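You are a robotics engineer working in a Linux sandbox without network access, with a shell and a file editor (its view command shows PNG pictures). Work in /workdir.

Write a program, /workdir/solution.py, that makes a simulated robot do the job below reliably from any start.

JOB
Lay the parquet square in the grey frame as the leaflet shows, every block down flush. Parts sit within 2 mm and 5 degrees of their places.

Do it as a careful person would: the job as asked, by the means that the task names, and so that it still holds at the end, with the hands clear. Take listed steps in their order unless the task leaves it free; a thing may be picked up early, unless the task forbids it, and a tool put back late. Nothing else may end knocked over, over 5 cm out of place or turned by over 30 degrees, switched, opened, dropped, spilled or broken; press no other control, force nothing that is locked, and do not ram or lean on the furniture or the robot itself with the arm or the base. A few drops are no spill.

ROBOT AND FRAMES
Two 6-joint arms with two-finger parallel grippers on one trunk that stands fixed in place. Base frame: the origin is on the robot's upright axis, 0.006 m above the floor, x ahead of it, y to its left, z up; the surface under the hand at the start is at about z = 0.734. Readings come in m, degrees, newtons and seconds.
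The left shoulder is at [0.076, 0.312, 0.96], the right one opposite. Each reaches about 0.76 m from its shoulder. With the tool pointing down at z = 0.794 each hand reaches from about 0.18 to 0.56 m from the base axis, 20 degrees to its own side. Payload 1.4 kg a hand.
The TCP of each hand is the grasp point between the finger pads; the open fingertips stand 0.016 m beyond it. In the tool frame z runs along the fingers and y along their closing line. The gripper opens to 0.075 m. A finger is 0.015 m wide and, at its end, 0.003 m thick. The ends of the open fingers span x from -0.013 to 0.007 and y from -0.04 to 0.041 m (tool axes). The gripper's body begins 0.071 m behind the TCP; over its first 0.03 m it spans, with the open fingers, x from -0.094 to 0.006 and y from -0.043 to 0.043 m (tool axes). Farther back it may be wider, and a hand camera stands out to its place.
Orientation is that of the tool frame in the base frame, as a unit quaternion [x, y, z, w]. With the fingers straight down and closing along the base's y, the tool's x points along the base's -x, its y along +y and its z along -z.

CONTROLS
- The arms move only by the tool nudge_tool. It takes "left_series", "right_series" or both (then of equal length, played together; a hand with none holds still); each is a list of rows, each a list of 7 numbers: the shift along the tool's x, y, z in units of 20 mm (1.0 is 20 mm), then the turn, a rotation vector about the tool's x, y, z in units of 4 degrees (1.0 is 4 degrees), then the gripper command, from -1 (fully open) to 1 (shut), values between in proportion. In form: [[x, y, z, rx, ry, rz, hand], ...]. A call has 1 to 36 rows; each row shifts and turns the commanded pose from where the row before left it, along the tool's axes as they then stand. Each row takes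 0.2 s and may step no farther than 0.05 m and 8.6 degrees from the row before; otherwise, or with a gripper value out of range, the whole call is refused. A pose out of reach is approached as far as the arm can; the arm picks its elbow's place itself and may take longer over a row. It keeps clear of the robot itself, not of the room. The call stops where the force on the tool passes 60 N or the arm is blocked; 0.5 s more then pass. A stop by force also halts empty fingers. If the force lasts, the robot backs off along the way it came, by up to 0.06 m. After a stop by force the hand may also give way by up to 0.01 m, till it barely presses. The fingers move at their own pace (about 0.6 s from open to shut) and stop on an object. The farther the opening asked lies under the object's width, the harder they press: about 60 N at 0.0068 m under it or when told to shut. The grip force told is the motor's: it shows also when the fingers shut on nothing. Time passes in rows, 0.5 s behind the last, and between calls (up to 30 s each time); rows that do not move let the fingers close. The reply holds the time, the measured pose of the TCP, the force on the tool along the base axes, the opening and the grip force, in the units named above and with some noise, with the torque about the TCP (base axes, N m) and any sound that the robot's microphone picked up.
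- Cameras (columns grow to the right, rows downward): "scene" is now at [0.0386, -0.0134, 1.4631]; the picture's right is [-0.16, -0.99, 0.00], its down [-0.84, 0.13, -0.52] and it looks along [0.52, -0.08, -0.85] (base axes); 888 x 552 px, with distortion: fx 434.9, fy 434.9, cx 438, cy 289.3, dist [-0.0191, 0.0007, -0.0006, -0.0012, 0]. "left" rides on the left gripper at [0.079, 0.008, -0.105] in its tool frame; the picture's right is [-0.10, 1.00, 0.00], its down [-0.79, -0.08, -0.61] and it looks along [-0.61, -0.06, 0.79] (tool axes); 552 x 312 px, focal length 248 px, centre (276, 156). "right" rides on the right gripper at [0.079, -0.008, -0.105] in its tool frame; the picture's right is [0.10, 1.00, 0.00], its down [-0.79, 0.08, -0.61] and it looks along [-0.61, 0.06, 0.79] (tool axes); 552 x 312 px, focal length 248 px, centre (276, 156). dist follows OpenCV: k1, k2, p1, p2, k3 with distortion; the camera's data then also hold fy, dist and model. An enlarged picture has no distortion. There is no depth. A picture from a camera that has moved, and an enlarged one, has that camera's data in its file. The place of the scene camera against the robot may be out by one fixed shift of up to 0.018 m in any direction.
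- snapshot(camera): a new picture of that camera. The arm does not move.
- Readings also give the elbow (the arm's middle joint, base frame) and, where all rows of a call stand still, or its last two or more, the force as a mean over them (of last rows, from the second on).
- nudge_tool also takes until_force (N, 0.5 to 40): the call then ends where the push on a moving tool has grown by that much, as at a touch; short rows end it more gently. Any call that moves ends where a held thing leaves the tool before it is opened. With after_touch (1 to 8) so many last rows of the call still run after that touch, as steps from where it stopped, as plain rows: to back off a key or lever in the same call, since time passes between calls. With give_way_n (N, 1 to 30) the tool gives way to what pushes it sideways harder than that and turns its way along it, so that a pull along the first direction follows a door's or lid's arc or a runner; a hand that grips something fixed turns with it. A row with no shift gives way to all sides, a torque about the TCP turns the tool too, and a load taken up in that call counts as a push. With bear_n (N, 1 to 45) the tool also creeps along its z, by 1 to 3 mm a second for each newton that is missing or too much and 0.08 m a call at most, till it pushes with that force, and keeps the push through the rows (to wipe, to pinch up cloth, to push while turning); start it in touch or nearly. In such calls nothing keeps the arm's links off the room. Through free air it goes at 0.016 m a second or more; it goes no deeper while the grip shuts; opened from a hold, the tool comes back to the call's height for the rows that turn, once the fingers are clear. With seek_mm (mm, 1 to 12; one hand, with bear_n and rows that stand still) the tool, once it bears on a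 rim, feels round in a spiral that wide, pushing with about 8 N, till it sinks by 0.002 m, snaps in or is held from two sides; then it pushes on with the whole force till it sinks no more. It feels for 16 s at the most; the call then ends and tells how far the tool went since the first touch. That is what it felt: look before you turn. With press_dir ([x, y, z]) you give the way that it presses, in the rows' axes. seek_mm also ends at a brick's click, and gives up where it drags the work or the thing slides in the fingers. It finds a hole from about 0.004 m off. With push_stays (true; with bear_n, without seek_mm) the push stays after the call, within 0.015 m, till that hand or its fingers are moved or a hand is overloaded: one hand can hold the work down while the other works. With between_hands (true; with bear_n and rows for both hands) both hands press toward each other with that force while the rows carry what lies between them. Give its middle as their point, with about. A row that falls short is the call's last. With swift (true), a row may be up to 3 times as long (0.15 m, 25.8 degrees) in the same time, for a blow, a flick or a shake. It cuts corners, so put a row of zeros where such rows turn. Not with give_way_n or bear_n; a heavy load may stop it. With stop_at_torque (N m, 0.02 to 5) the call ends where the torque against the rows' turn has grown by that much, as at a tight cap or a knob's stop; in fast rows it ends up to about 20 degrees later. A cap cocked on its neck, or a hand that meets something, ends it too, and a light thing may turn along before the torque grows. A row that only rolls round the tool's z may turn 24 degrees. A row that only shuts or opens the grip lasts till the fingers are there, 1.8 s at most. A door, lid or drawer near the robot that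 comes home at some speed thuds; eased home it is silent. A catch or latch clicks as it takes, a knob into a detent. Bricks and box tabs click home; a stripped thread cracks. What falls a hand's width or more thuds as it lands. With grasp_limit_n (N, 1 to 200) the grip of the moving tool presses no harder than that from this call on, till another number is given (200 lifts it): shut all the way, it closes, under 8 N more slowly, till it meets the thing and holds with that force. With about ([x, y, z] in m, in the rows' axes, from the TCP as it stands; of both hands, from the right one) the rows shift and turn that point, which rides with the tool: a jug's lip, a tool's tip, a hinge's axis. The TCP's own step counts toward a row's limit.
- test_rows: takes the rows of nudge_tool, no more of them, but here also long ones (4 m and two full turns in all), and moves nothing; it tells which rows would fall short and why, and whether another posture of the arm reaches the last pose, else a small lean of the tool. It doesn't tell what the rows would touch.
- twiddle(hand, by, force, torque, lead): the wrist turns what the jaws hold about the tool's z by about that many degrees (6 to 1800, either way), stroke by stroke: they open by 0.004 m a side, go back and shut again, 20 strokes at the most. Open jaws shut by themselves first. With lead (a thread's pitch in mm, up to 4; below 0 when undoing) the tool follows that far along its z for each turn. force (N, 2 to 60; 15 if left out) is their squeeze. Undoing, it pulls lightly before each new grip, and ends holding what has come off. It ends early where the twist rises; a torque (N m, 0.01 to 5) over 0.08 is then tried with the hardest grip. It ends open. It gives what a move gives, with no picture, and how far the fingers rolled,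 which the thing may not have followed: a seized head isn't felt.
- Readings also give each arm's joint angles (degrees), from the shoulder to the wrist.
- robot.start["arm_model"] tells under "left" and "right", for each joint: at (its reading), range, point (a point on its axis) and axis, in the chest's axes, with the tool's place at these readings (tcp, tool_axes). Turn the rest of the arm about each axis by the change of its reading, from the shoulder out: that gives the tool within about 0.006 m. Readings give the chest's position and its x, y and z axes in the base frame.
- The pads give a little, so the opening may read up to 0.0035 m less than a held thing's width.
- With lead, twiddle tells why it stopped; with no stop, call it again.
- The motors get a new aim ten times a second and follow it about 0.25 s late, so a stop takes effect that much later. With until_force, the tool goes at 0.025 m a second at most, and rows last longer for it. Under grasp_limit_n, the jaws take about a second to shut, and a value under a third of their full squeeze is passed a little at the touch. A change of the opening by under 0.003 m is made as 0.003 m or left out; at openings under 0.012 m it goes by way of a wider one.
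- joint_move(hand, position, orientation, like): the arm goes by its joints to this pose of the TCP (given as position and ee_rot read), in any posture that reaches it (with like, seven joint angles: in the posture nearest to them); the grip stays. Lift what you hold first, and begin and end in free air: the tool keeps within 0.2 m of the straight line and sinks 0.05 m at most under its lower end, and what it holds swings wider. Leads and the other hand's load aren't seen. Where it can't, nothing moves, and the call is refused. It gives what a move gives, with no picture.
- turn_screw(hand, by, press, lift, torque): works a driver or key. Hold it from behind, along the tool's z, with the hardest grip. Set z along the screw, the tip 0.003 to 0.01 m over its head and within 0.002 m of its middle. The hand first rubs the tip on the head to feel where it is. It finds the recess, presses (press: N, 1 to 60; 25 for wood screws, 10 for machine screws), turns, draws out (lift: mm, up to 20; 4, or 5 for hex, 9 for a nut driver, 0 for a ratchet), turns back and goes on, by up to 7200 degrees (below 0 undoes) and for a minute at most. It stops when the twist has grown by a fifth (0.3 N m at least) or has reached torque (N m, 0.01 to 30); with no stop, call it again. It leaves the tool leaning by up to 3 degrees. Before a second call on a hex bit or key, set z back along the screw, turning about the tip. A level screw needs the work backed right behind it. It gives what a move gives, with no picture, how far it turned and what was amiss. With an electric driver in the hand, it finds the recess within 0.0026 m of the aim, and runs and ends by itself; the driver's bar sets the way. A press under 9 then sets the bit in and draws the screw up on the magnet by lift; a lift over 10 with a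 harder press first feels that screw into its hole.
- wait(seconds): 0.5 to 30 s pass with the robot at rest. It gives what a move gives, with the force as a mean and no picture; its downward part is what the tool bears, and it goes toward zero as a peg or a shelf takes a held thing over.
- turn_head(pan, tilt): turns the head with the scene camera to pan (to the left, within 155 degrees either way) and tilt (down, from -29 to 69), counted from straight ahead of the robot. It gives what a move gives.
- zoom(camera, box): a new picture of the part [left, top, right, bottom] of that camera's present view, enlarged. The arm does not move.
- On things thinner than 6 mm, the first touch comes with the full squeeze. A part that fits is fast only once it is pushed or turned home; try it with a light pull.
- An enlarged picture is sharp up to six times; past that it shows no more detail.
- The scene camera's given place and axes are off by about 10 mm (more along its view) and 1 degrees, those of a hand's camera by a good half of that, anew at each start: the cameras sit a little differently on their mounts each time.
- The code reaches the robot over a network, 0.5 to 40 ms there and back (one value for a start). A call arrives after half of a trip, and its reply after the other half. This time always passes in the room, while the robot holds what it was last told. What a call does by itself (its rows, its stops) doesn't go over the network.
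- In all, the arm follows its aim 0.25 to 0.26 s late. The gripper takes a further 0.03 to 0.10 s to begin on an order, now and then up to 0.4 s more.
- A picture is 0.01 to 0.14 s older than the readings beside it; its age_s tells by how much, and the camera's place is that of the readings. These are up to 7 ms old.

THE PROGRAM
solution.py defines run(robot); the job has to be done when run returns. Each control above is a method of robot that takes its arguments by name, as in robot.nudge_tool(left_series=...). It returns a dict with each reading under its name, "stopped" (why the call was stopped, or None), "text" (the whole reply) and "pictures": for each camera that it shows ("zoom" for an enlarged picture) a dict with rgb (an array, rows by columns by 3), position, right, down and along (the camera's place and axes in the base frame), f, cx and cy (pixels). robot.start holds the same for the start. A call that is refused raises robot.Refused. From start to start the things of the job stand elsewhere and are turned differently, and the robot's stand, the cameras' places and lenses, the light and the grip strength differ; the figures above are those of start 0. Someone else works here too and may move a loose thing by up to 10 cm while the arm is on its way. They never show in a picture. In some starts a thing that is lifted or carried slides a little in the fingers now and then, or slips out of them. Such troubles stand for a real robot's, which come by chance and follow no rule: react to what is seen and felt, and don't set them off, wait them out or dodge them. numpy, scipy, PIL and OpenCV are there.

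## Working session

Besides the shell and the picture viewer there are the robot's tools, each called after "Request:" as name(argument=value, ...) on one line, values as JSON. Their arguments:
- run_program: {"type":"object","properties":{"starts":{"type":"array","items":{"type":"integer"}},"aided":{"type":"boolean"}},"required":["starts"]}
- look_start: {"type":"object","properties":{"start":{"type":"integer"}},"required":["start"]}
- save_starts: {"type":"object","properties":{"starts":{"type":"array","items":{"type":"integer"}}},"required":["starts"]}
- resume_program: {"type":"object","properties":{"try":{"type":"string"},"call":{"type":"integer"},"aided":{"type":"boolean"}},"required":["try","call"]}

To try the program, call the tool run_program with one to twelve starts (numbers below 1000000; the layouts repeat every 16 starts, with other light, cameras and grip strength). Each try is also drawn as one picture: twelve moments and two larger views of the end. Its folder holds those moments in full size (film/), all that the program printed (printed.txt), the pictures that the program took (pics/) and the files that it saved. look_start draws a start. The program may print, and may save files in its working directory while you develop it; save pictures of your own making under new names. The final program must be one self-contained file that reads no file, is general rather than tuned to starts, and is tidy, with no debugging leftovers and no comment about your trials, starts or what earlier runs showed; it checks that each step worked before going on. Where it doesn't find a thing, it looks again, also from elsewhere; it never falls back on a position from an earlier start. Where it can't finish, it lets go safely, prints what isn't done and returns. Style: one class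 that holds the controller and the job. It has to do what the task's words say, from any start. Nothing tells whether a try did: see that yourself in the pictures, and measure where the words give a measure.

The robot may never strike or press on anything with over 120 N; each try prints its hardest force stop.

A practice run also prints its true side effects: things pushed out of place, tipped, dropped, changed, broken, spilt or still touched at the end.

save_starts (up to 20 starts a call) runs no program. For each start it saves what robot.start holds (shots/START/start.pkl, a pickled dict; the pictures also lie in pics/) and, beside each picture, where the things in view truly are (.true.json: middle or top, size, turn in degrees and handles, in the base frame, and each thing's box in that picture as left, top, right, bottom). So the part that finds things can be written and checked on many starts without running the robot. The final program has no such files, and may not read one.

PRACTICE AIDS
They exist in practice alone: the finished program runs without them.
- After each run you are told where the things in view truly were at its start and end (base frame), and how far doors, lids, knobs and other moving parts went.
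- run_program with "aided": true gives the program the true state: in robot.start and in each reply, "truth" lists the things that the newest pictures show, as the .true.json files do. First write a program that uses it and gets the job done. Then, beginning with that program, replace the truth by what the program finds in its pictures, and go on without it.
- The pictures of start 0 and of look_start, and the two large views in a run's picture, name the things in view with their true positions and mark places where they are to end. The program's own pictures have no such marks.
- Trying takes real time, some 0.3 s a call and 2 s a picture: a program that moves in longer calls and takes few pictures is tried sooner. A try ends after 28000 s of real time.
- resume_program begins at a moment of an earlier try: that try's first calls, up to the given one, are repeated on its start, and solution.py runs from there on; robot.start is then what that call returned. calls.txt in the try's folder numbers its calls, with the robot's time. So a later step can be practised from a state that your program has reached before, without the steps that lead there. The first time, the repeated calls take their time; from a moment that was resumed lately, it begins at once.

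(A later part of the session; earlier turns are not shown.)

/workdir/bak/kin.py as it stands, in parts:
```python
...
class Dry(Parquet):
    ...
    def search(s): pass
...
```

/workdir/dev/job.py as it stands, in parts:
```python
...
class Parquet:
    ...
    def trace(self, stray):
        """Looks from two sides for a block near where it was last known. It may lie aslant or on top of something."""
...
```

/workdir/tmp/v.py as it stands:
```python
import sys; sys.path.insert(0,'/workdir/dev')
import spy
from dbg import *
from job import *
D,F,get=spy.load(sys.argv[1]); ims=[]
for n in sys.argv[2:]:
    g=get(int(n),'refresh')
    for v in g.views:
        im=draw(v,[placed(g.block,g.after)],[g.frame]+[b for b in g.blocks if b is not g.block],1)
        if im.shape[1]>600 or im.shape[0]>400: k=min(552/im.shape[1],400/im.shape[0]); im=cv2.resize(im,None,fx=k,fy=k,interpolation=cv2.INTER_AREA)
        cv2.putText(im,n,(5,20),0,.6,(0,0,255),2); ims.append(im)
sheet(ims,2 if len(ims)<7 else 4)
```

Request:
run_program(starts=[3,6,8,11,15], aided=true)

```text
start 3: the program ran to its end; ended at 573 s after 262 calls; force stops 0; side effects: pq oak3 on the floor; picture: runs/019_start3/film.png
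truly, at the start (base frame, m): oak border middle [0.367, -0.355, 0.758], turned 169.0 degrees; oak border middle [0.407, -0.446, 0.758], turned -3.0 degrees; oak border middle [0.421, -0.512, 0.758], turned -8.0 degrees; oak border middle [0.312, -0.564, 0.758], turned -9.0 degrees; walnut strip middle [0.48, 0.103, 0.758], turned 156.0 degrees; walnut strip middle [0.644, 0.218, 0.758], turned 136.0 degrees; walnut strip middle [0.495, 0.176, 0.758], turned -2.0 degrees; walnut strip middle [0.416, 0.277, 0.758], turned 0.0 degrees; maple block middle [0.314, 0.008, 0.758], turned -164.0 degrees; maple block middle [0.334, 0.088, 0.758], turned -15.0 degrees; maple block middle [0.338, 0.364, 0.758], turned 4.0 degrees; maple block middle [0.344, 0.217, 0.758], turned -14.0 degrees; cherry square middle [0.604, 0.01, 0.758], turned 115.0 degrees; blue tray middle [0.491, 0.539, 0.761], turned -101.0 degrees; stripped gear middle [0.371, 0.624, 0.752], turned -67.0 degrees
truly, at the end (base frame, m): oak border middle [0.447, -0.085, 0.77], turned 173.0 degrees; oak border middle [0.425, -0.275, 0.77], turned -7.0 degrees; oak border middle [0.531, -0.191, 0.77], turned 83.0 degrees; walnut strip middle [0.48, 0.103, 0.758], turned 156.0 degrees; walnut strip middle [0.644, 0.218, 0.758], turned 136.0 degrees; walnut strip middle [0.495, 0.176, 0.758], turned -2.0 degrees; walnut strip middle [0.416, 0.277, 0.758], turned 0.0 degrees; maple block middle [0.314, 0.008, 0.758], turned -164.0 degrees; maple block middle [0.334, 0.088, 0.758], turned -15.0 degrees; maple block middle [0.338, 0.364, 0.758], turned 4.0 degrees; maple block middle [0.344, 0.217, 0.758], turned -14.0 degrees; cherry square middle [0.604, 0.01, 0.758], turned 115.0 degrees; stripped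 gear middle [0.371, 0.624, 0.752], turned -67.0 degrees
Not done; still to be laid: 1 oak, 4 walnut, 4 maple, 1 cherry.

start 6: the program ran to its end; ended at 1289 s after 500 calls; force stops 0; side effects: none; picture: runs/019_start6/film.png
truly, at the start (base frame, m): oak border middle [0.346, -0.351, 0.743], turned 7.0 degrees; oak border middle [0.386, -0.446, 0.743], turned -5.0 degrees; oak border middle [0.37, -0.509, 0.743], turned -8.0 degrees; oak border middle [0.374, -0.597, 0.743], turned -4.0 degrees; walnut strip middle [0.57, 0.087, 0.743], turned -9.0 degrees; walnut strip middle [0.422, 0.022, 0.743], turned -11.0 degrees; walnut strip middle [0.319, 0.183, 0.743], turned 18.0 degrees; walnut strip middle [0.607, 0.278, 0.743], turned 115.0 degrees; maple block middle [0.287, -0.016, 0.743], turned -127.0 degrees; maple block middle [0.452, 0.298, 0.743], turned 47.0 degrees; maple block middle [0.355, 0.283, 0.743], turned -103.0 degrees; maple block middle [0.341, 0.099, 0.743], turned -9.0 degrees; cherry square middle [0.564, 0.028, 0.743], turned -176.0 degrees; blue tray middle [0.474, 0.54, 0.746], turned -100.0 degrees; stripped gear middle [0.352, 0.624, 0.738], turned -66.0 degrees
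truly, at the end (base frame, m): oak border middle [0.441, -0.084, 0.755], turned 174.0 degrees; oak border middle [0.525, -0.19, 0.755], turned 84.0 degrees; oak border middle [0.335, -0.169, 0.755], turned -96.0 degrees; oak border middle [0.42, -0.274, 0.755], turned -6.0 degrees; walnut strip middle [0.362, -0.182, 0.755], turned -96.0 degrees; walnut strip middle [0.433, -0.247, 0.755], turned -6.0 degrees; walnut strip middle [0.498, -0.177, 0.755], turned 84.0 degrees; walnut strip middle [0.427, -0.111, 0.755], turned 174.0 degrees; maple block middle [0.467, -0.204, 0.755], turned -96.0 degrees; maple block middle [0.454, -0.142, 0.755], turned -6.0 degrees; maple block middle [0.393, -0.155, 0.755], turned 84.0 degrees; maple block middle [0.406, -0.216, 0.755], turned -6.0 degrees; cherry square middle [0.43, -0.18, 0.755], turned 82.0 degrees; stripped gear middle [0.352, 0.624, 0.738], turned -66.0 degrees
The parquet square is laid.

start 8: the program ran to its end; ended at 1593 s after 581 calls; force stops 0; side effects: none; picture: runs/019_start8/film.png
truly, at the start (base frame, m): oak border middle [0.475, -0.131, 0.756], turned 6.0 degrees; oak border middle [0.594, -0.205, 0.756], turned 3.0 degrees; oak border middle [0.525, -0.295, 0.756], turned 14.0 degrees; oak border middle [0.523, -0.377, 0.756], turned -179.0 degrees; walnut strip middle [0.461, 0.224, 0.756], turned 14.0 degrees; walnut strip middle [0.457, 0.367, 0.756], turned 9.0 degrees; walnut strip middle [0.48, 0.434, 0.756], turned 8.0 degrees; walnut strip middle [0.471, 0.475, 0.756], turned 15.0 degrees; maple block middle [0.236, 0.388, 0.756], turned -71.0 degrees; maple block middle [0.352, 0.272, 0.756], turned -110.0 degrees; maple block middle [0.258,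 0.275, 0.756], turned 55.0 degrees; maple block middle [0.458, 0.542, 0.756], turned -32.0 degrees; cherry square middle [0.343, 0.453, 0.756], turned -177.0 degrees; leaflet middle [0.717, 0.224, 0.88], turned -70.0 degrees
truly, at the end (base frame, m): oak border middle [0.571, 0.063, 0.768], turned 102.0 degrees; oak border middle [0.384, 0.023, 0.768], turned -78.0 degrees; oak border middle [0.497, -0.05, 0.768], turned 12.0 degrees; oak border middle [0.457, 0.137, 0.768], turned -168.0 degrees; walnut strip middle [0.541, 0.067, 0.768], turned -78.0 degrees; walnut strip middle [0.454, 0.107, 0.768], turned 12.0 degrees; walnut strip middle [0.501, -0.021, 0.768], turned 12.0 degrees; walnut strip middle [0.413, 0.02, 0.768], turned -78.0 degrees; maple block middle [0.52, 0.031, 0.768], turned 102.0 degrees; maple block middle [0.488, 0.085, 0.768], turned 12.0 degrees; maple block middle [0.467, 0.001, 0.768], turned 12.0 degrees; maple block middle [0.435, 0.055, 0.768], turned -78.0 degrees; cherry square middle [0.478, 0.042, 0.768], turned 102.0 degrees; stripped gear middle [0.153, 0.782, 0.751], turned -48.0 degrees; blue tray middle [0.295, 0.741, 0.759], turned -82.0 degrees
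The parquet square is laid.

start 11: the program ran to its end; ended at 1607 s after 606 calls; force stops 0; side effects: none; picture: runs/019_start11/film.png
truly, at the start (base frame, m): oak border middle [0.479, -0.28, 0.752], turned 8.0 degrees; oak border middle [0.455, -0.364, 0.752], turned 1.0 degrees; oak border middle [0.512, -0.427, 0.752], turned -2.0 degrees; oak border middle [0.574, -0.52, 0.752], turned -8.0 degrees; walnut strip middle [0.51, 0.127, 0.752], turned -86.0 degrees; walnut strip middle [0.712, 0.234, 0.752], turned 9.0 degrees; walnut strip middle [0.55, 0.268, 0.752], turned -173.0 degrees; walnut strip middle [0.548, 0.352, 0.752], turned -10.0 degrees; maple block middle [0.517, 0.464, 0.752], turned 95.0 degrees; maple block middle [0.405, 0.233, 0.752], turned 27.0 degrees; maple block middle [0.422, 0.384, 0.752], turned -149.0 degrees; maple block middle [0.683, 0.128, 0.752], turned 20.0 degrees; cherry square middle [0.382, 0.077, 0.752], turned 57.0 degrees; stripped gear middle [0.392, 0.699, 0.747], turned -61.0 degrees; blue tray middle [0.521, 0.626, 0.755], turned -95.0 degrees
truly, at the end (base frame, m): oak border middle [0.541, -0.19, 0.764], turned -1.0 degrees; oak border middle [0.447, -0.092, 0.764], turned -91.0 degrees; oak border middle [0.638, -0.097, 0.764], turned 89.0 degrees; oak border middle [0.545, 0.001, 0.764], turned 179.0 degrees; walnut strip middle [0.61, -0.085, 0.764], turned -91.0 degrees; walnut strip middle [0.551, -0.162, 0.764], turned 179.0 degrees; walnut strip middle [0.475, -0.102, 0.764], turned 89.0 degrees; walnut strip middle [0.535, -0.027, 0.764], turned -1.0 degrees; maple block middle [0.505, -0.073, 0.764], turned -91.0 degrees; maple block middle [0.564, -0.055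, 0.764], turned -1.0 degrees; maple block middle [0.523, -0.133, 0.764], turned -1.0 degrees; maple block middle [0.581, -0.114, 0.764], turned 89.0 degrees; cherry square middle [0.543, -0.095, 0.764], turned 89.0 degrees; stripped gear middle [0.392, 0.699, 0.747], turned -61.0 degrees
The parquet square is laid.

start 15: the program ran to its end; ended at 1169 s after 474 calls; force stops 0; side effects: none; picture: runs/019_start15/film.png
truly, at the start (base frame, m): oak border middle [0.57, -0.232, 0.754], turned -9.0 degrees; oak border middle [0.366, -0.17, 0.754], turned 93.0 degrees; oak border middle [0.581, -0.387, 0.754], turned -6.0 degrees; oak border middle [0.622, -0.462, 0.754], turned 2.0 degrees; walnut strip middle [0.494, 0.195, 0.754], turned 2.0 degrees; walnut strip middle [0.574, 0.142, 0.754], turned -173.0 degrees; walnut strip middle [0.56, 0.291, 0.754], turned -156.0 degrees; walnut strip middle [0.631, 0.404, 0.754], turned 160.0 degrees; maple block middle [0.356, 0.334, 0.754], turned -105.0 degrees; maple block middle [0.343, 0.089, 0.754], turned 135.0 degrees; maple block middle [0.37, 0.203, 0.754], turned 50.0 degrees; maple block middle [0.482, 0.504, 0.754], turned -75.0 degrees; cherry square middle [0.415, 0.122, 0.754], turned -178.0 degrees; blue tray middle [0.47, 0.664, 0.757], turned -92.0 degrees; stripped gear middle [0.337, 0.729, 0.749], turned -58.0 degrees
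truly, at the end (base frame, m): oak border middle [0.628, -0.05, 0.766], turned 92.0 degrees; oak border middle [0.529, 0.042, 0.766], turned -178.0 degrees; oak border middle [0.537, -0.149, 0.766], turned 2.0 degrees; oak border middle [0.437, -0.058, 0.766], turned -88.0 degrees; walnut strip middle [0.521, 0.013, 0.766], turned 2.0 degrees; walnut strip middle [0.6, -0.041, 0.766], turned 92.0 degrees; walnut strip middle [0.466, -0.066, 0.766], turned 92.0 degrees; walnut strip middle [0.545, -0.12, 0.766], turned -178.0 degrees; maple block middle [0.493, -0.035, 0.766], turned 92.0 degrees; maple block middle [0.573, -0.071, 0.766], turned 92.0 degrees; maple block middle [0.516, -0.093, 0.766], turned 2.0 degrees; maple block middle [0.551, -0.015, 0.766], turned -178.0 degrees; cherry square middle [0.531, -0.054, 0.766], turned 92.0 degrees; stripped gear middle [0.337, 0.729, 0.749], turned -58.0 degrees
The parquet square is laid.
```

```bash
cd /workdir; python3 dev/brief.py runs/019_start3 | cut -c1-300 | head -14; grep -A3 DROP runs/019_start3/trace.txt | tail -4 | cut -c1-150; for s in 6 8 11 15; do python3 dev/brief.py runs/019_start$s | grep -E "DROP|trace|flush|NO:|put_away|sweep|!!" | cut -c1-260; echo; done
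```

```text
== runs/019_start3 => 
43 sweep  
43 pick r oak@-47,-182 c0 [1,0,0,0] 
47 lay r c0 !!DROP oak -> travel False
50 ->   => trace oak<11.7 31.9 19.0 y-0.9 t0.0> add_block oak <4.4 -64.5 23.0 y1.3 t2.9>
58 pick r oak@4,-64 c0 [1,0,0,0] 
63 lay r c1 (0.6 -1.6 25.) (-0.8 0.3 23.6) (0.1 0.1 1.3) | => o[0.5 0.4 0. -0.1]
78 pick r oak@26,-331 c0 [20,180,12,0] L0.71 NO:oak0.21
80 ->   => trace oak<26.3 -331.0 7.3 y178.8 t0.0> add_block oak <-41.1 -349.3 7.2 y179.0 t0.0>
88 pick r oak@-41,-349 c3 [5,180,23,0] 
93 lay r c1 (1.8 -1.6 26.) (0.4 -0.8 21.9) (-0.7 0.5 6.7) (-1.1 0.2 24.5) (-0.6 0.3 0.5) | => o[-0.4 0.8 0. 0.] o[-0.5 0.5 0.1 -0.]
114 pick r oak@-75,-396 c0 [-5,180,-12,0] 
119 lay r c2 !!DROP oak -> travel False
122 ->   => trace oak<-68.5 -43.4 19.0 y103.0 t0.0> add_block oak <-58.4 -97.1 26.9 y81.3 t4.1>
 166     !!DROP oak
 167     TEXT heard: thud
 168     drive 49 miss [-40.1  12.8  31.2  -4.3  -3.5  36.2] F [-0. -1.  0.] gap 0.0 FAILED
 168   -> travel False
43 sweep  
63 lay r c0 !!DROP oak -> travel False
66 ->   => trace oak<-1.3 72.0 19.0 y21.9 t0.0> add_block oak <-2.1 55.2 23.3 y30.3 t3.3>
80 lay r c1 !!DROP oak -> travel False
83 ->   => trace oak<-0.4 90.9 19.0 y0.7 t0.0> add_block oak <1.1 94.0 19.0 y0.8 t0.0>
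141 lay r c1 !!DROP oak -> travel False
144 ->   => o0.82/0.82[-0.1 0.2 0. 0.] trace oak<-92.0 -1.5 19.0 y91.0 t0.0> add_block oak <-87.5 -17.5 31.5 y90.9 t7.8>
177 lay r c1 !!DROP walnut -> travel False
180 ->   => trace walnut<12.7 100.3 19.0 y-140.2 t0.0> add_block walnut <-11.0 192.0 7.2 y161.5 t0.0>
221 lay r c1 !!DROP walnut -> travel False
224 ->   => trace walnut<6.4 -68.7 19.0 y-179.0 t0.0> add_block walnut <5.4 -62.1 19.0 y-179.5 t0.0>
294 lay r c1 !!DROP maple -> travel False
297 ->   => trace maple<-17.7 37.6 19.0 y-100.4 t0.0> add_block maple <-86.5 193.6 7.1 y87.5 t0.0>
428 lay r c0 !!DROP maple -> travel False
431 ->   => trace maple<-18.6 68.4 19.0 y178.7 t0.0> add_block maple <-49.8 167.0 7.2 y179.3 t0.0>
494 check_flush  m0.2 m0.4 c0.0 o-0.1 o-0.1 w0.3 w0.6 w-0.3 o0.8 o0.2 w0.7 m0.4 m0.1

45 sweep  
49 lay r c7 short0.108 !!DROP oak -> travel False
52 ->   => trace oak<-13.4 -5.0 19.0 y-88.6 t0.0> add_block oak <-7.8 3.9 22.8 y-86.8 t3.4>
61 relay  !!DROP oak -> travel False -> put False => trace oak<-179.1 64.5 7.2 y-88.8 t0.0> add_block oak <-175.3 63.7 7.2 y-88.9 t0.0>
83 lay r c8 short0.12 NO:oak0.42/0.51
87 put_away  STOPPED stopped in row 1 (right hand): the held thing left t -> travel False -> put False => trace oak<-26.2 -1.8 19.0 y-90.1 t0.0> add_block oak <-25.6 0.1 19.1 y-92.2 t0.0>
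102 lay l c3 !!DROP oak -> travel False
105 ->   => trace oak<64.4 -6.4 19.0 y-90.6 t0.0> add_block oak <15.5 -0.3 19.1 y-88.8 t0.0>
119 ->   => trace oak<92.4 -2.1 19.0 y-89.9 t0.0> add_block oak <85.8 6.3 23.2 y-85.7 t15.2>
128 relay  STOPPED stopped in row 11 (right hand): the held thing left  -> travel False -> put False => trace oak<26.6 -75.1 19.0 y-68.0 t0.0> add_block oak <74.4 -29.7 24.6 y-82.9 t4.4>
143 relay  !!DROP oak -> travel False -> put False => trace oak<-114.7 4.9 7.2 y-83.6 t0.0> add_block oak <-44.7 -15.5 23.0 y-79.9 t3.7>
202 lay r c3 !!DROP oak -> travel False
205 ->   => trace oak<12.7 74.4 19.0 y-0.5 t0.0> add_block oak <23.3 9.1 32.1 y-0.1 t6.7>
301 lay l c2 !!DROP walnut -> travel False
304 ->   => w0.76/0.76[-0. -0.5 -0. -0.3] trace walnut<7.4 101.5 19.0 y-0.5 t0.0> add_block walnut <34.5 187.1 7.1 y-1.3 t0.0>
458 lay l c1 (-0.2 -1.5 26.1) (1.3 -0.9 26.1) (-1.2 -0.9 17.3) NO:maple0.63/0.51
471 put_away  | => 
570 check_flush  m0.5 c-0.3 m0.3 w1.7 m0.4 w0.6 m0.5 o0.3 w1.0 o0.2 o0.1 o0.4 w1.1

43 sweep  
70 relay  STOPPED stopped in row 10 (right hand): the held thing left  -> travel False -> put False => trace oak<42.6 -359.6 7.2 y-174.9 t0.0> add_block oak <37.1 -402.0 7.1 y175.8 t0.0>
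106 ->   => trace oak<-171.2 -1.5 7.2 y-86.1 t0.0> add_block oak <-187.5 -0.6 7.1 y-87.8 t0.0>
159 put_away  | => o[-27.7 84.6 -11.9 179.7]
542 lay r c2 (1.7 0.3 24.8) (-0.1 1.1 23.2) (0.5 1.5 14.9) (-0.1 0.2 22.1) (-0.2 1.1 14.) | => m[-0.3 -0.3 0. 1.7] m[0.3 0.2 0. 0.5] => m[1.2 0.3 0. 0.2] m[0.2 1.3 -0. 0.1] m[0.4 0.2 0. 0.6] m[-0.3 -0.2 0. 1.9] w[0.3 0.8 -0. -1.3] NO:oak0.16/0.16 o[0. 0.4 -0. 
572 sweep  
600 check_flush  m0.5 m0.0 m0.4 m0.3 w0.3 c-0.1 o0.0 w0.7 w0.3 o0.2 w0.2 o1.4 o0.2

45 sweep  
214 lay l c1 NO:walnut0.61/0.60
217 put_away  | => 
463 check_flush  m0.3 m0.2 m0.5 m0.5 o0.0 o0.2 o0.7 w0.5 w1.4 o0.3 c0.3 w-0.2 w-0.1
```

View /workdir/runs/019_start3/film.png

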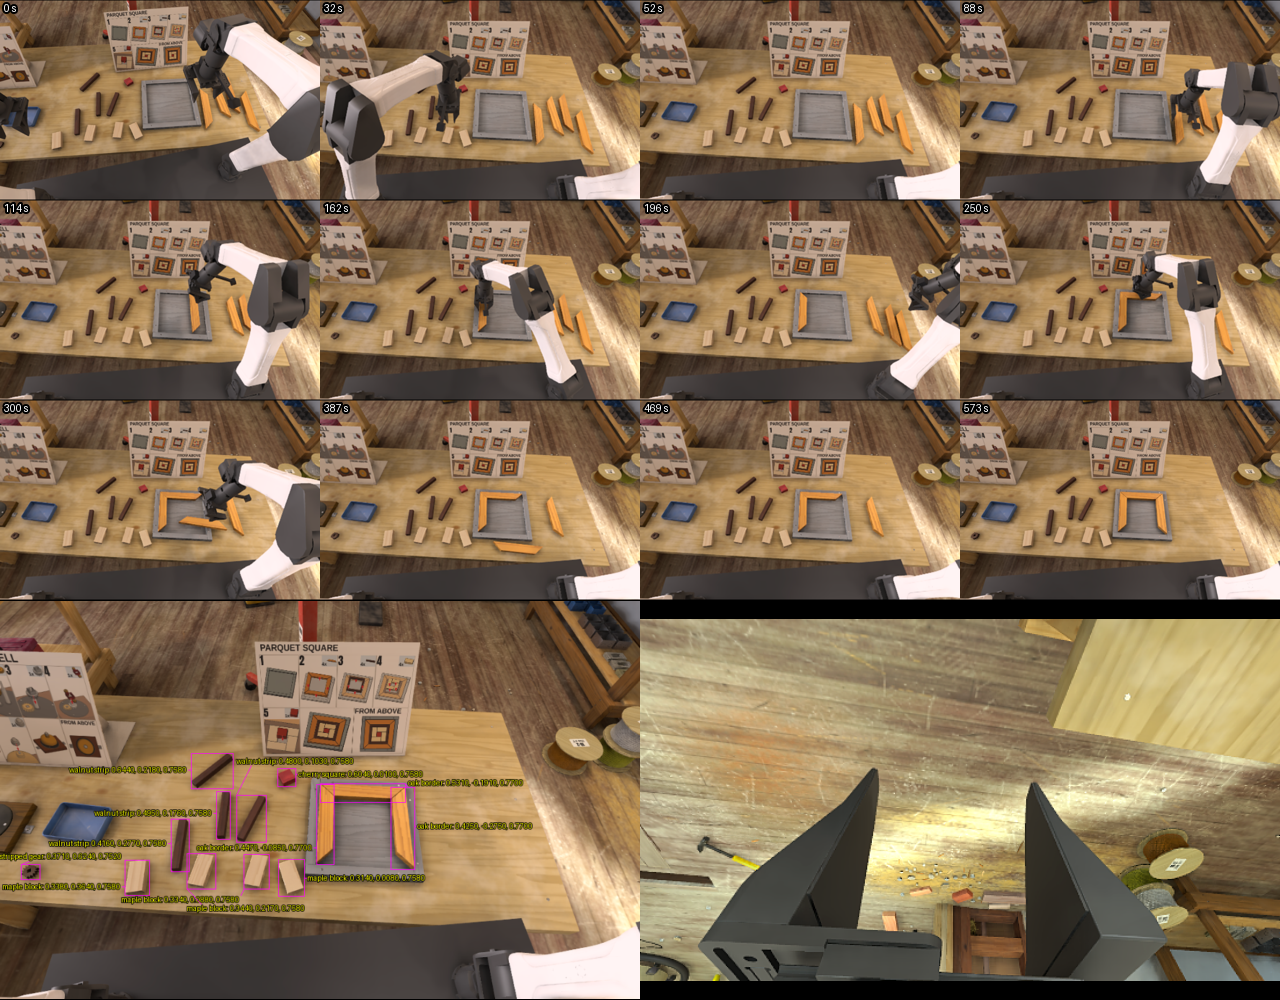

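```bash
cd /workdir && python3 dev/brief.py runs/019_start3 | cut -c1-250 | sed -n 15,30p; python3 dev/brief.py runs/019_start11 | sed -n '1,22p' | cut -c1-330;  python3 dev/brief.py runs/019_start11 | grep -A4 '^542' | cut -c150-900; python3 tmp/v.py runs/019_start15 217; cp tmp/z.png tmp/z1.png; python3 tmp/v.py runs/019_start8 87 471; python3 -c "
import cv2,numpy as np
a=cv2.imread('/workdir/tmp/z1.png');b=cv2.imread('/workdir/tmp/z.png');cv2.imwrite('/workdir/tmp/z.png',np.r_[a,b])"
```

```text
130 relay  | => 
147 pick r oak@4,-268 c1 [-20,180,0,0] 
152 lay r c1 STOPPED stopped in row 5 (right hand): the held thing left t -> travel False
153 ->   => trace oak<4.0 -266.5 7.2 y-175.9 t0.0> add_block oak <0.4 -265.9 7.3 y-176.0 t0.0>
160 pick r oak@-179,-70 c0 [-23,180,-12,0] 
165 lay r c2 !!DROP oak -> travel False
168 ->   => trace oak<-148.5 2.8 7.2 y126.2 t0.0>
182 pick r oak@0,-266 c0 [-34,180,12,0] 
187 lay r c2 (0.3 0.9 24.3) (1. -0.3 23.) (-0.4 -0.9 2.3) | => o[-0.3 -1.5 0. -0.3]
207 poke r oak@0,-94 c3 [-0. -0. 0.]  => o[-0.6 0.5 0. -0.] => o[-0.5 0.5 0.1 -0.] o[-0.7 0.8 0. -0.] o[-0.6 0.5 0. -0.]
237 sweep  L0.00 add_block oak <-447.0 -317.3 7.2 y-173.3 t0.0>
239 relay  
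239 ->   => o[-0.6 0.5 0.1 -0.] o[-0.7 0.8 0. -0.] o[-0.6 0.5 0.1 -0.] o0.00/0.00[0. 0. 0. 0.]
251 sweep  
251 relay  
251 ->   => o[-0.5 0.5 0.1 -0.] o[-0.7 0.8 0. -0.] o[-0.6 0.5 0.1 -0.] o0.00/0.00[0. 0. 0. 0.]
== runs/019_start11 => 
15 calibrate  -> travel False
43 sweep  
43 pick r oak@-24,-332 c0 [2,180,12,0] 
47 lay r c7 short0.12 | => 
62 poke r oak@-24,0 c2 [ 0.12 -0. 0. ]  => o[0.6 0.7 -0. 0.]
70 relay  STOPPED stopped in row 10 (right hand): the held thing left  -> travel False -> put False => trace oak<42.6 -359.6 7.2 y-174.9 t0.0> add_block oak <37.1 -402.0 7.1 y175.8 t0.0>
83 relay  | => o[-4.5 84. -11.9 -179.8]
100 pick l oak@-179,-4 c0 [-7,0,33,0] 
105 lay l c2 STOPPED stopped in row 9 (left hand): the held thing left th -> travel False
106 ->   => trace oak<-171.2 -1.5 7.2 y-86.1 t0.0> add_block oak <-187.5 -0.6 7.1 y-87.8 t0.0>
115 pick l oak@-188,-1 c0 [-25,0,33,0] 
120 lay l c2 (-2.4 1.2 23.8) (-2.5 -0.4 25.4) (0.3 -0.6 17.) (-1.2 -1.6 23.5) (1.3 -0. 16.6) (-0.2 -1.5 23.6) (0.7 -0.3 6.4) (0.4 0.7 25.3) (1.2 -0.7 8.3) (-2. -0.4 20.1) (-0.5 -0.7 5.3) (-0.2 -0.8 25.6) (1.5 0.2 5.1)
159 ->  
159 put_away  | => o[-27.7 84.6 -11.9 179.7]
170 pick l oak@-180,-28 c0 [-23,0,23,0] 
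175 lay l c3 (0.8 1.5 25.3) (1. -0.4 23.3) (1.5 -1.8 -0.2) | => o[-0.7 -0.8 -0. 0.1]
191 poke r oak@-1,94 c3 [0. 0. 0.]  => o[0.7 -0.3 -0. 0.]
199 pick r oak@-82,-271 c1 [-5,180,-12,0] 
204 lay r c1 (-1.4 3.6 23.4) (-0.6 0.5 23.5) (0.2 0.4 8.1) (-0.3 -0.6 23.6) (0. -0.5 2.1) | => o[0.2 -1.3 0. 0.5]
226 poke r oak@-94,0 c2 [-0. 0. -0.]  => o[0.4 -0. 0. -0.]
234 pick r oak@-60,-187 c0 [2,180,12,0] 
0.2] m[0.2 1.3 -0. 0.1] m[0.4 0.2 0. 0.6] m[-0.3 -0.2 0. 1.9] w[0.3 0.8 -0. -1.3] NO:oak0.16/0.16 o[0. 0.4 -0. 0.] w[1.2 -0.6 -0. -0.4] w[-1.2 1.2 -0. 0.5] o[-0.1 0.7 -0. -0.] w[0.1 -0.1 -0. -0.2] o[0.9 -0.3 -0. 0.1] trace oak<96.0 -0.5 18.8 y-90.1 t0.0> add_block oak <95.8 -0.3 19.0 y-90.0 t0.0>
```

View /workdir/tmp/z.png

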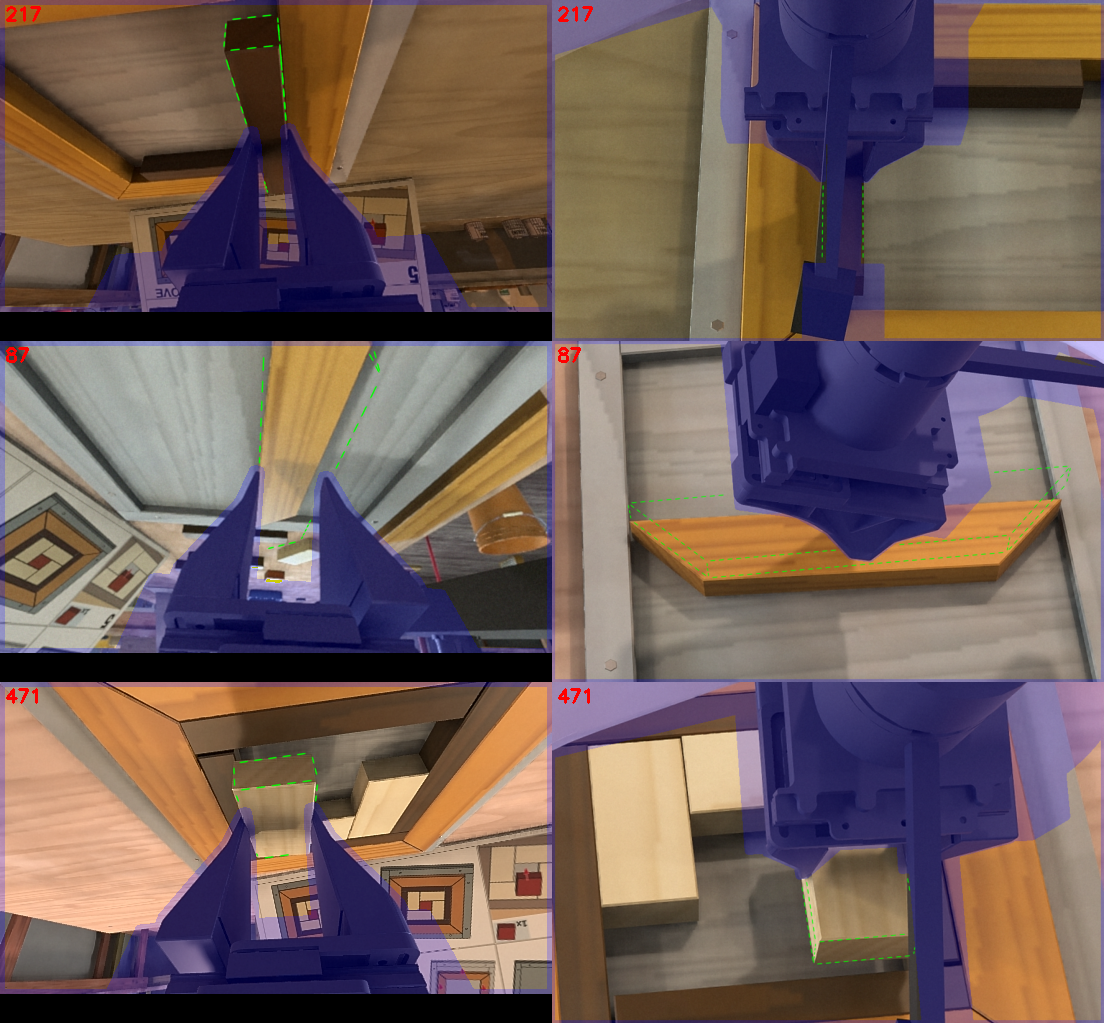

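```bash
cd /workdir && sed -n '/^ 120 lay/,/^ 159 put/p' runs/019_start11/trace.txt | grep -v look | sed 's/  */ /g; s/refresh oak True//' | cut -c1-150; cat > tmp/stat.py <<'EOF'
import sys,re,collections,numpy as np
C=collections.defaultdict(list); P=collections.Counter()
for r in sys.argv[1:]:
    kind=None;n=None
    for l in open(r+'/trace.txt'):
        t=l[5:]
        if t.startswith('pick'): kind=re.search(r'block=(\w+)',t).group(1)
        if t.startswith('poke'): P[re.search(r'block=(\w+)',t).group(1)]+=1
        if t.startswith('lay'): n=0
        elif n is not None:
            if t.startswith('  look'): n+=1
            if t.startswith('  release'): C[kind].append(n//2); n=None
            elif t.startswith('-> lay'): C[kind].append(-(n//2)); n=None
for k,v in C.items(): print(k,sorted(collections.Counter(v).items()),'pokes',P[k])
EOF
python3 tmp/stat.py runs/016_* runs/018_*; echo; python3 tmp/stat.py runs/019_*; grep -B2 -A6 'oak False 0.16' runs/019_start11/trace.txt | cut -c1-140 | head -5;  sed -n '/^  15 calib/,/^  43/p' runs/019_start11/trace.txt | head -8 | cut -c1-140
```

```text
 120 lay {arm=left grasp=g[-25,0,33,0] slot=<0.0 95.0 19.0 y-0.0 t0.0> short=0 cost=2.457}
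 120 travel left <-25.4 95.0 53.5 y-180.0 t33.2>
 121 drive 31 miss [-2.2 1.3 -3.3 0.2 0.8 -0. ] F [ 0. 0. -0.] gap 36.6 
 123  0.79/0.81 n46 moved [ 0.1 -0.5 0.5 0.2 0. 0.6] slot[-2.4 1.2 23.8 0. 0.8 0.2]
 124 drive 12 miss [-0.7 -0.3 -0.2 -0. 0.1 -0. ] F [ 0. -1. 1.] gap 36.6 
 126  0.90 n54 moved [-1.9 -0.1 1.7 -0.5 1.2 0.1] slot[-2.5 -0.4 25.4 -0.6 1.2 -0. ]
 127 drive 15 miss [ 0.4 -0.6 11. -0.1 -0.2 -0.2] F [-4. 2. 5.] gap 36.6 
 129  0.91 n53 moved [-0.5 -0.1 0.7 -0.3 -0. 0. ] slot[ 0.3 -0.6 17. -0.4 -0.3 -0.2]
 130 drive 12 miss [-0.9 -1.1 0. -0.1 -0.2 -0.4] F [ 0. -1. -0.] gap 36.6 
 132  0.92 n54 moved [-0. 0.2 0. 0.1 -0. 0.1] slot[-1.2 -1.6 23.5 -0.1 -0.2 -0.3]
 133 drive 16 miss [ 0.8 -0.2 13. 0.2 -0.4 0.3] F [-5. 3. 6.] gap 36.6 
 135  0.90 n53 moved [ 0.1 -0.1 -0.1 -0.1 -0.1 -0.1] slot[ 1.3 -0. 16.6 0.2 -0.6 0.2]
 136 drive 12 miss [ 0.5 -0.7 -0.1 -0.1 0. -0.1] F [-0. 0. 0.] gap 36.6 
 138  0.90 n52 moved [-0.2 -0. 0.3 0.2 -0. 0. ] slot[-0.2 -1.5 23.6 0.1 0. -0. ]
 139 drive 17 miss [ 0.6 -0.1 7.1 -0.4 0.1 0.4] F [-4. 1. 3.] gap 36.6 
 141  0.91 n51 moved [ 0.1 0.1 -0.7 1.4 -0.9 -0. ] slot[ 0.7 -0.3 6.4 1. -0.9 0.4]
 142 drive 12 miss [ 0.8 1.4 0.9 -0.1 0. 0.3] F [-1. 0. 1.] gap 36.6 
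 144  0.88 n51 moved [ 0. -0.2 0.8 -0.6 0.7 0. ] slot[ 0.4 0.7 25.3 -0.7 0.7 0.4]
 145 drive 17 miss [-0.9 -0.3 5.7 -0.1 0.2 0.6] F [-4. 2. 3.] gap 36.6 
 147  0.78/0.67 n39 moved [-0.3 -0.4 0.3 -0.9 0. -0.3] slot[ 1.2 -0.7 8.3 -1.1 -0.1 0.5]
 148 drive 12 miss [-0.7 0. -1.4 0.1 0.2 0.2] F [-0. -1. 1.] gap 36.6 
 150  0.90 n52 moved [ 0.4 0.4 -0.2 -0.1 -0.7 0.1] slot[-2. -0.4 20.1 0.1 -0.2 0.1]
 151 drive 17 miss [ 0.8 -0.3 5.8 -0.1 -0.1 -0.1] F [-5. 2. 4.] gap 36.6 
 153  0.89 n49 moved [-0. 0.4 -0.5 1.6 -0.9 0.2] slot[-0.5 -0.7 5.3 1.5 -1.1 0. ]
 154 drive 12 miss [0.2 0.2 1.3 0.1 0.1 0. ] F [ 0. -1. 0.] gap 36.6 
 156  0.85 n50 moved [ 0.1 -0.2 0.4 -0.4 0.6 -0.1] slot[-0.2 -0.8 25.6 -0.3 0.7 -0.1]
 157 drive 17 miss [ 1.3 0.4 9.2 -0.2 -0.3 0.1] F [-2. 0. 4.] gap 36.6 
 159  0.87 n48 moved [ 0.7 0. -0.6 0.7 -1.3 0.2] slot[ 1.5 0.2 5.1 0.6 -1.7 0.4]
 159 -> lay False
 159 put_away left
oak [(-4, 2), (0, 2), (1, 27), (2, 8), (3, 1)] pokes 9
walnut [(-1, 2), (0, 3), (1, 28), (2, 3), (3, 1), (4, 2)] pokes 24
maple [(-4, 1), (1, 25), (2, 4)] pokes 16
cherry [(-2, 1), (1, 5), (4, 1)] pokes 0

oak [(-6, 1), (0, 13), (1, 15), (2, 3)] pokes 10
walnut [(0, 4), (1, 13), (2, 2)] pokes 17
maple [(-2, 1), (0, 2), (1, 10), (2, 4), (3, 1), (4, 1)] pokes 8
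cherry [(1, 3), (2, 1)] pokes 0
 565   recheck maple True 1.00 n42 moved [-0.   0.1 -0.   0.  -0.   0.2] slot[-0.3 -0.2  0.  -0.  -0.   1.9]
 565   recheck walnut True 1.00 n46 moved [ 0.1  0.  -0.  -0.   0.   0. ] slot[ 0.3  0.8 -0.  -0.   0.  -1.3]
 566   recheck oak False 0.16/0.16 n16 moved [ 0.  0.  0. -0.  0.  0.] slot[ 0.5  1.  -0.2 -0.1 -0.1 -0.1]
 567   recheck cherry True 0.95 n79 moved [-0.1  0.1 -0.  -0.  -0.   0. ] 
 567   recheck oak True 1.00 n85 moved [-0.  0. -0. -0. -0.  0.] slot[ 0.   0.4 -0.  -0.  -0.   0. ]
  15 calibrate left
  15   travel left <-211.5 127.7 184.2 y-179.0 t0.0>
  17     drive 42 miss [-1.1  0.9 -1.2  0.5  0.3  0.2] F [ 2. -2.  1.] gap 74.9 
  18   drive 2 miss [-0.4  0.2 -0.4  0.1  0.2  0. ] F [ 0. -1.  1.] gap 74.9 
  20   drive 2 miss [-0.1  0.4 -0.7 -0.1  0.2  0. ] F [ 2. -1.  1.] gap 48.8 
  22   drive 2 miss [-0.6  0.8 -2.4 -0.1  0.3 -0.3] F [ 0. -1.  1.] gap 23.1 
  23   fingers 1.00 [-5.62  1.9   7.42  0.51 -0.26 -0.11]
  24   look left sup 0.96 n180 [-1.44 16.69 -7.31 -0.66  2.68  2.48]
```

```bash
cd /workdir && ls dev tmp runs && wc -l dev/*.py
```

```text
dev:
__pycache__
arm.py
basic.py
brief.py
build.py
data.py
dbg.py
ed.py
find.py
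geo.py
job.py
kin.py
replay.py
spy.py
vis.py

runs:
002_start1
003_start2
004_start3
005_start0
005_start1
005_start2
005_start3
005_start4
005_start5
005_start6
005_start7
006_start2
006_start3
007_start10
007_start11
007_start12
007_start13
007_start14
007_start15
007_start8
007_start9
008_start3
009_start1
009_start12
010_start14
011_start3
012_start3
013_start0
013_start11
014_start0
014_start11
015_start0
015_start3
016_start1
016_start12
016_start9
017_start0
017_start2
017_start4
018_start10
018_start4
018_start5
018_start6
018_start7
018_start8
019_start11
019_start15
019_start3
019_start6
019_start8

tmp:
a.py
align.pkl
all.txt
b.py
ba.py
c.py
cands.pkl
cands2.pkl
carve.pkl
d.py
e.py
f.py
f2.py
finger0.pkl
finger1.pkl
frames.pkl
g.py
h.py
h0.py
h1.py
h2.py
h2b.py
h3.py
h4.py
h5.py
h6.py
hset.pkl
i.py
j.py
j2.py
j3.py
j4.py
j5.py
job_v1.py
k.py
k2.py
k3.py
l.py
l2.py
layouts.pkl
m.py
m0.png
m1.png
m2.png
m3.png
n.py
o1.txt
o2.txt
o_1
o_2
o_4_0.12.txt
o_5_0.12.txt
poses.pkl
r1.py
r2.py
r3.py
rset.pkl
rset.py
sol_a.py
sol_b.py
sol_drop.py
sol_v1.py
stat.py
top.py
top2.py
v.py
v2.py
z.png
z1.png
zero.py
  196 dev/arm.py
   36 dev/basic.py
   35 dev/brief.py
   15 dev/build.py
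    9 dev/data.py
   22 dev/dbg.py
   10 dev/ed.py
  120 dev/find.py
  101 dev/geo.py
  794 dev/job.py
   46 dev/kin.py
    3 dev/replay.py
  120 dev/spy.py
  303 dev/vis.py
 1810 total
```

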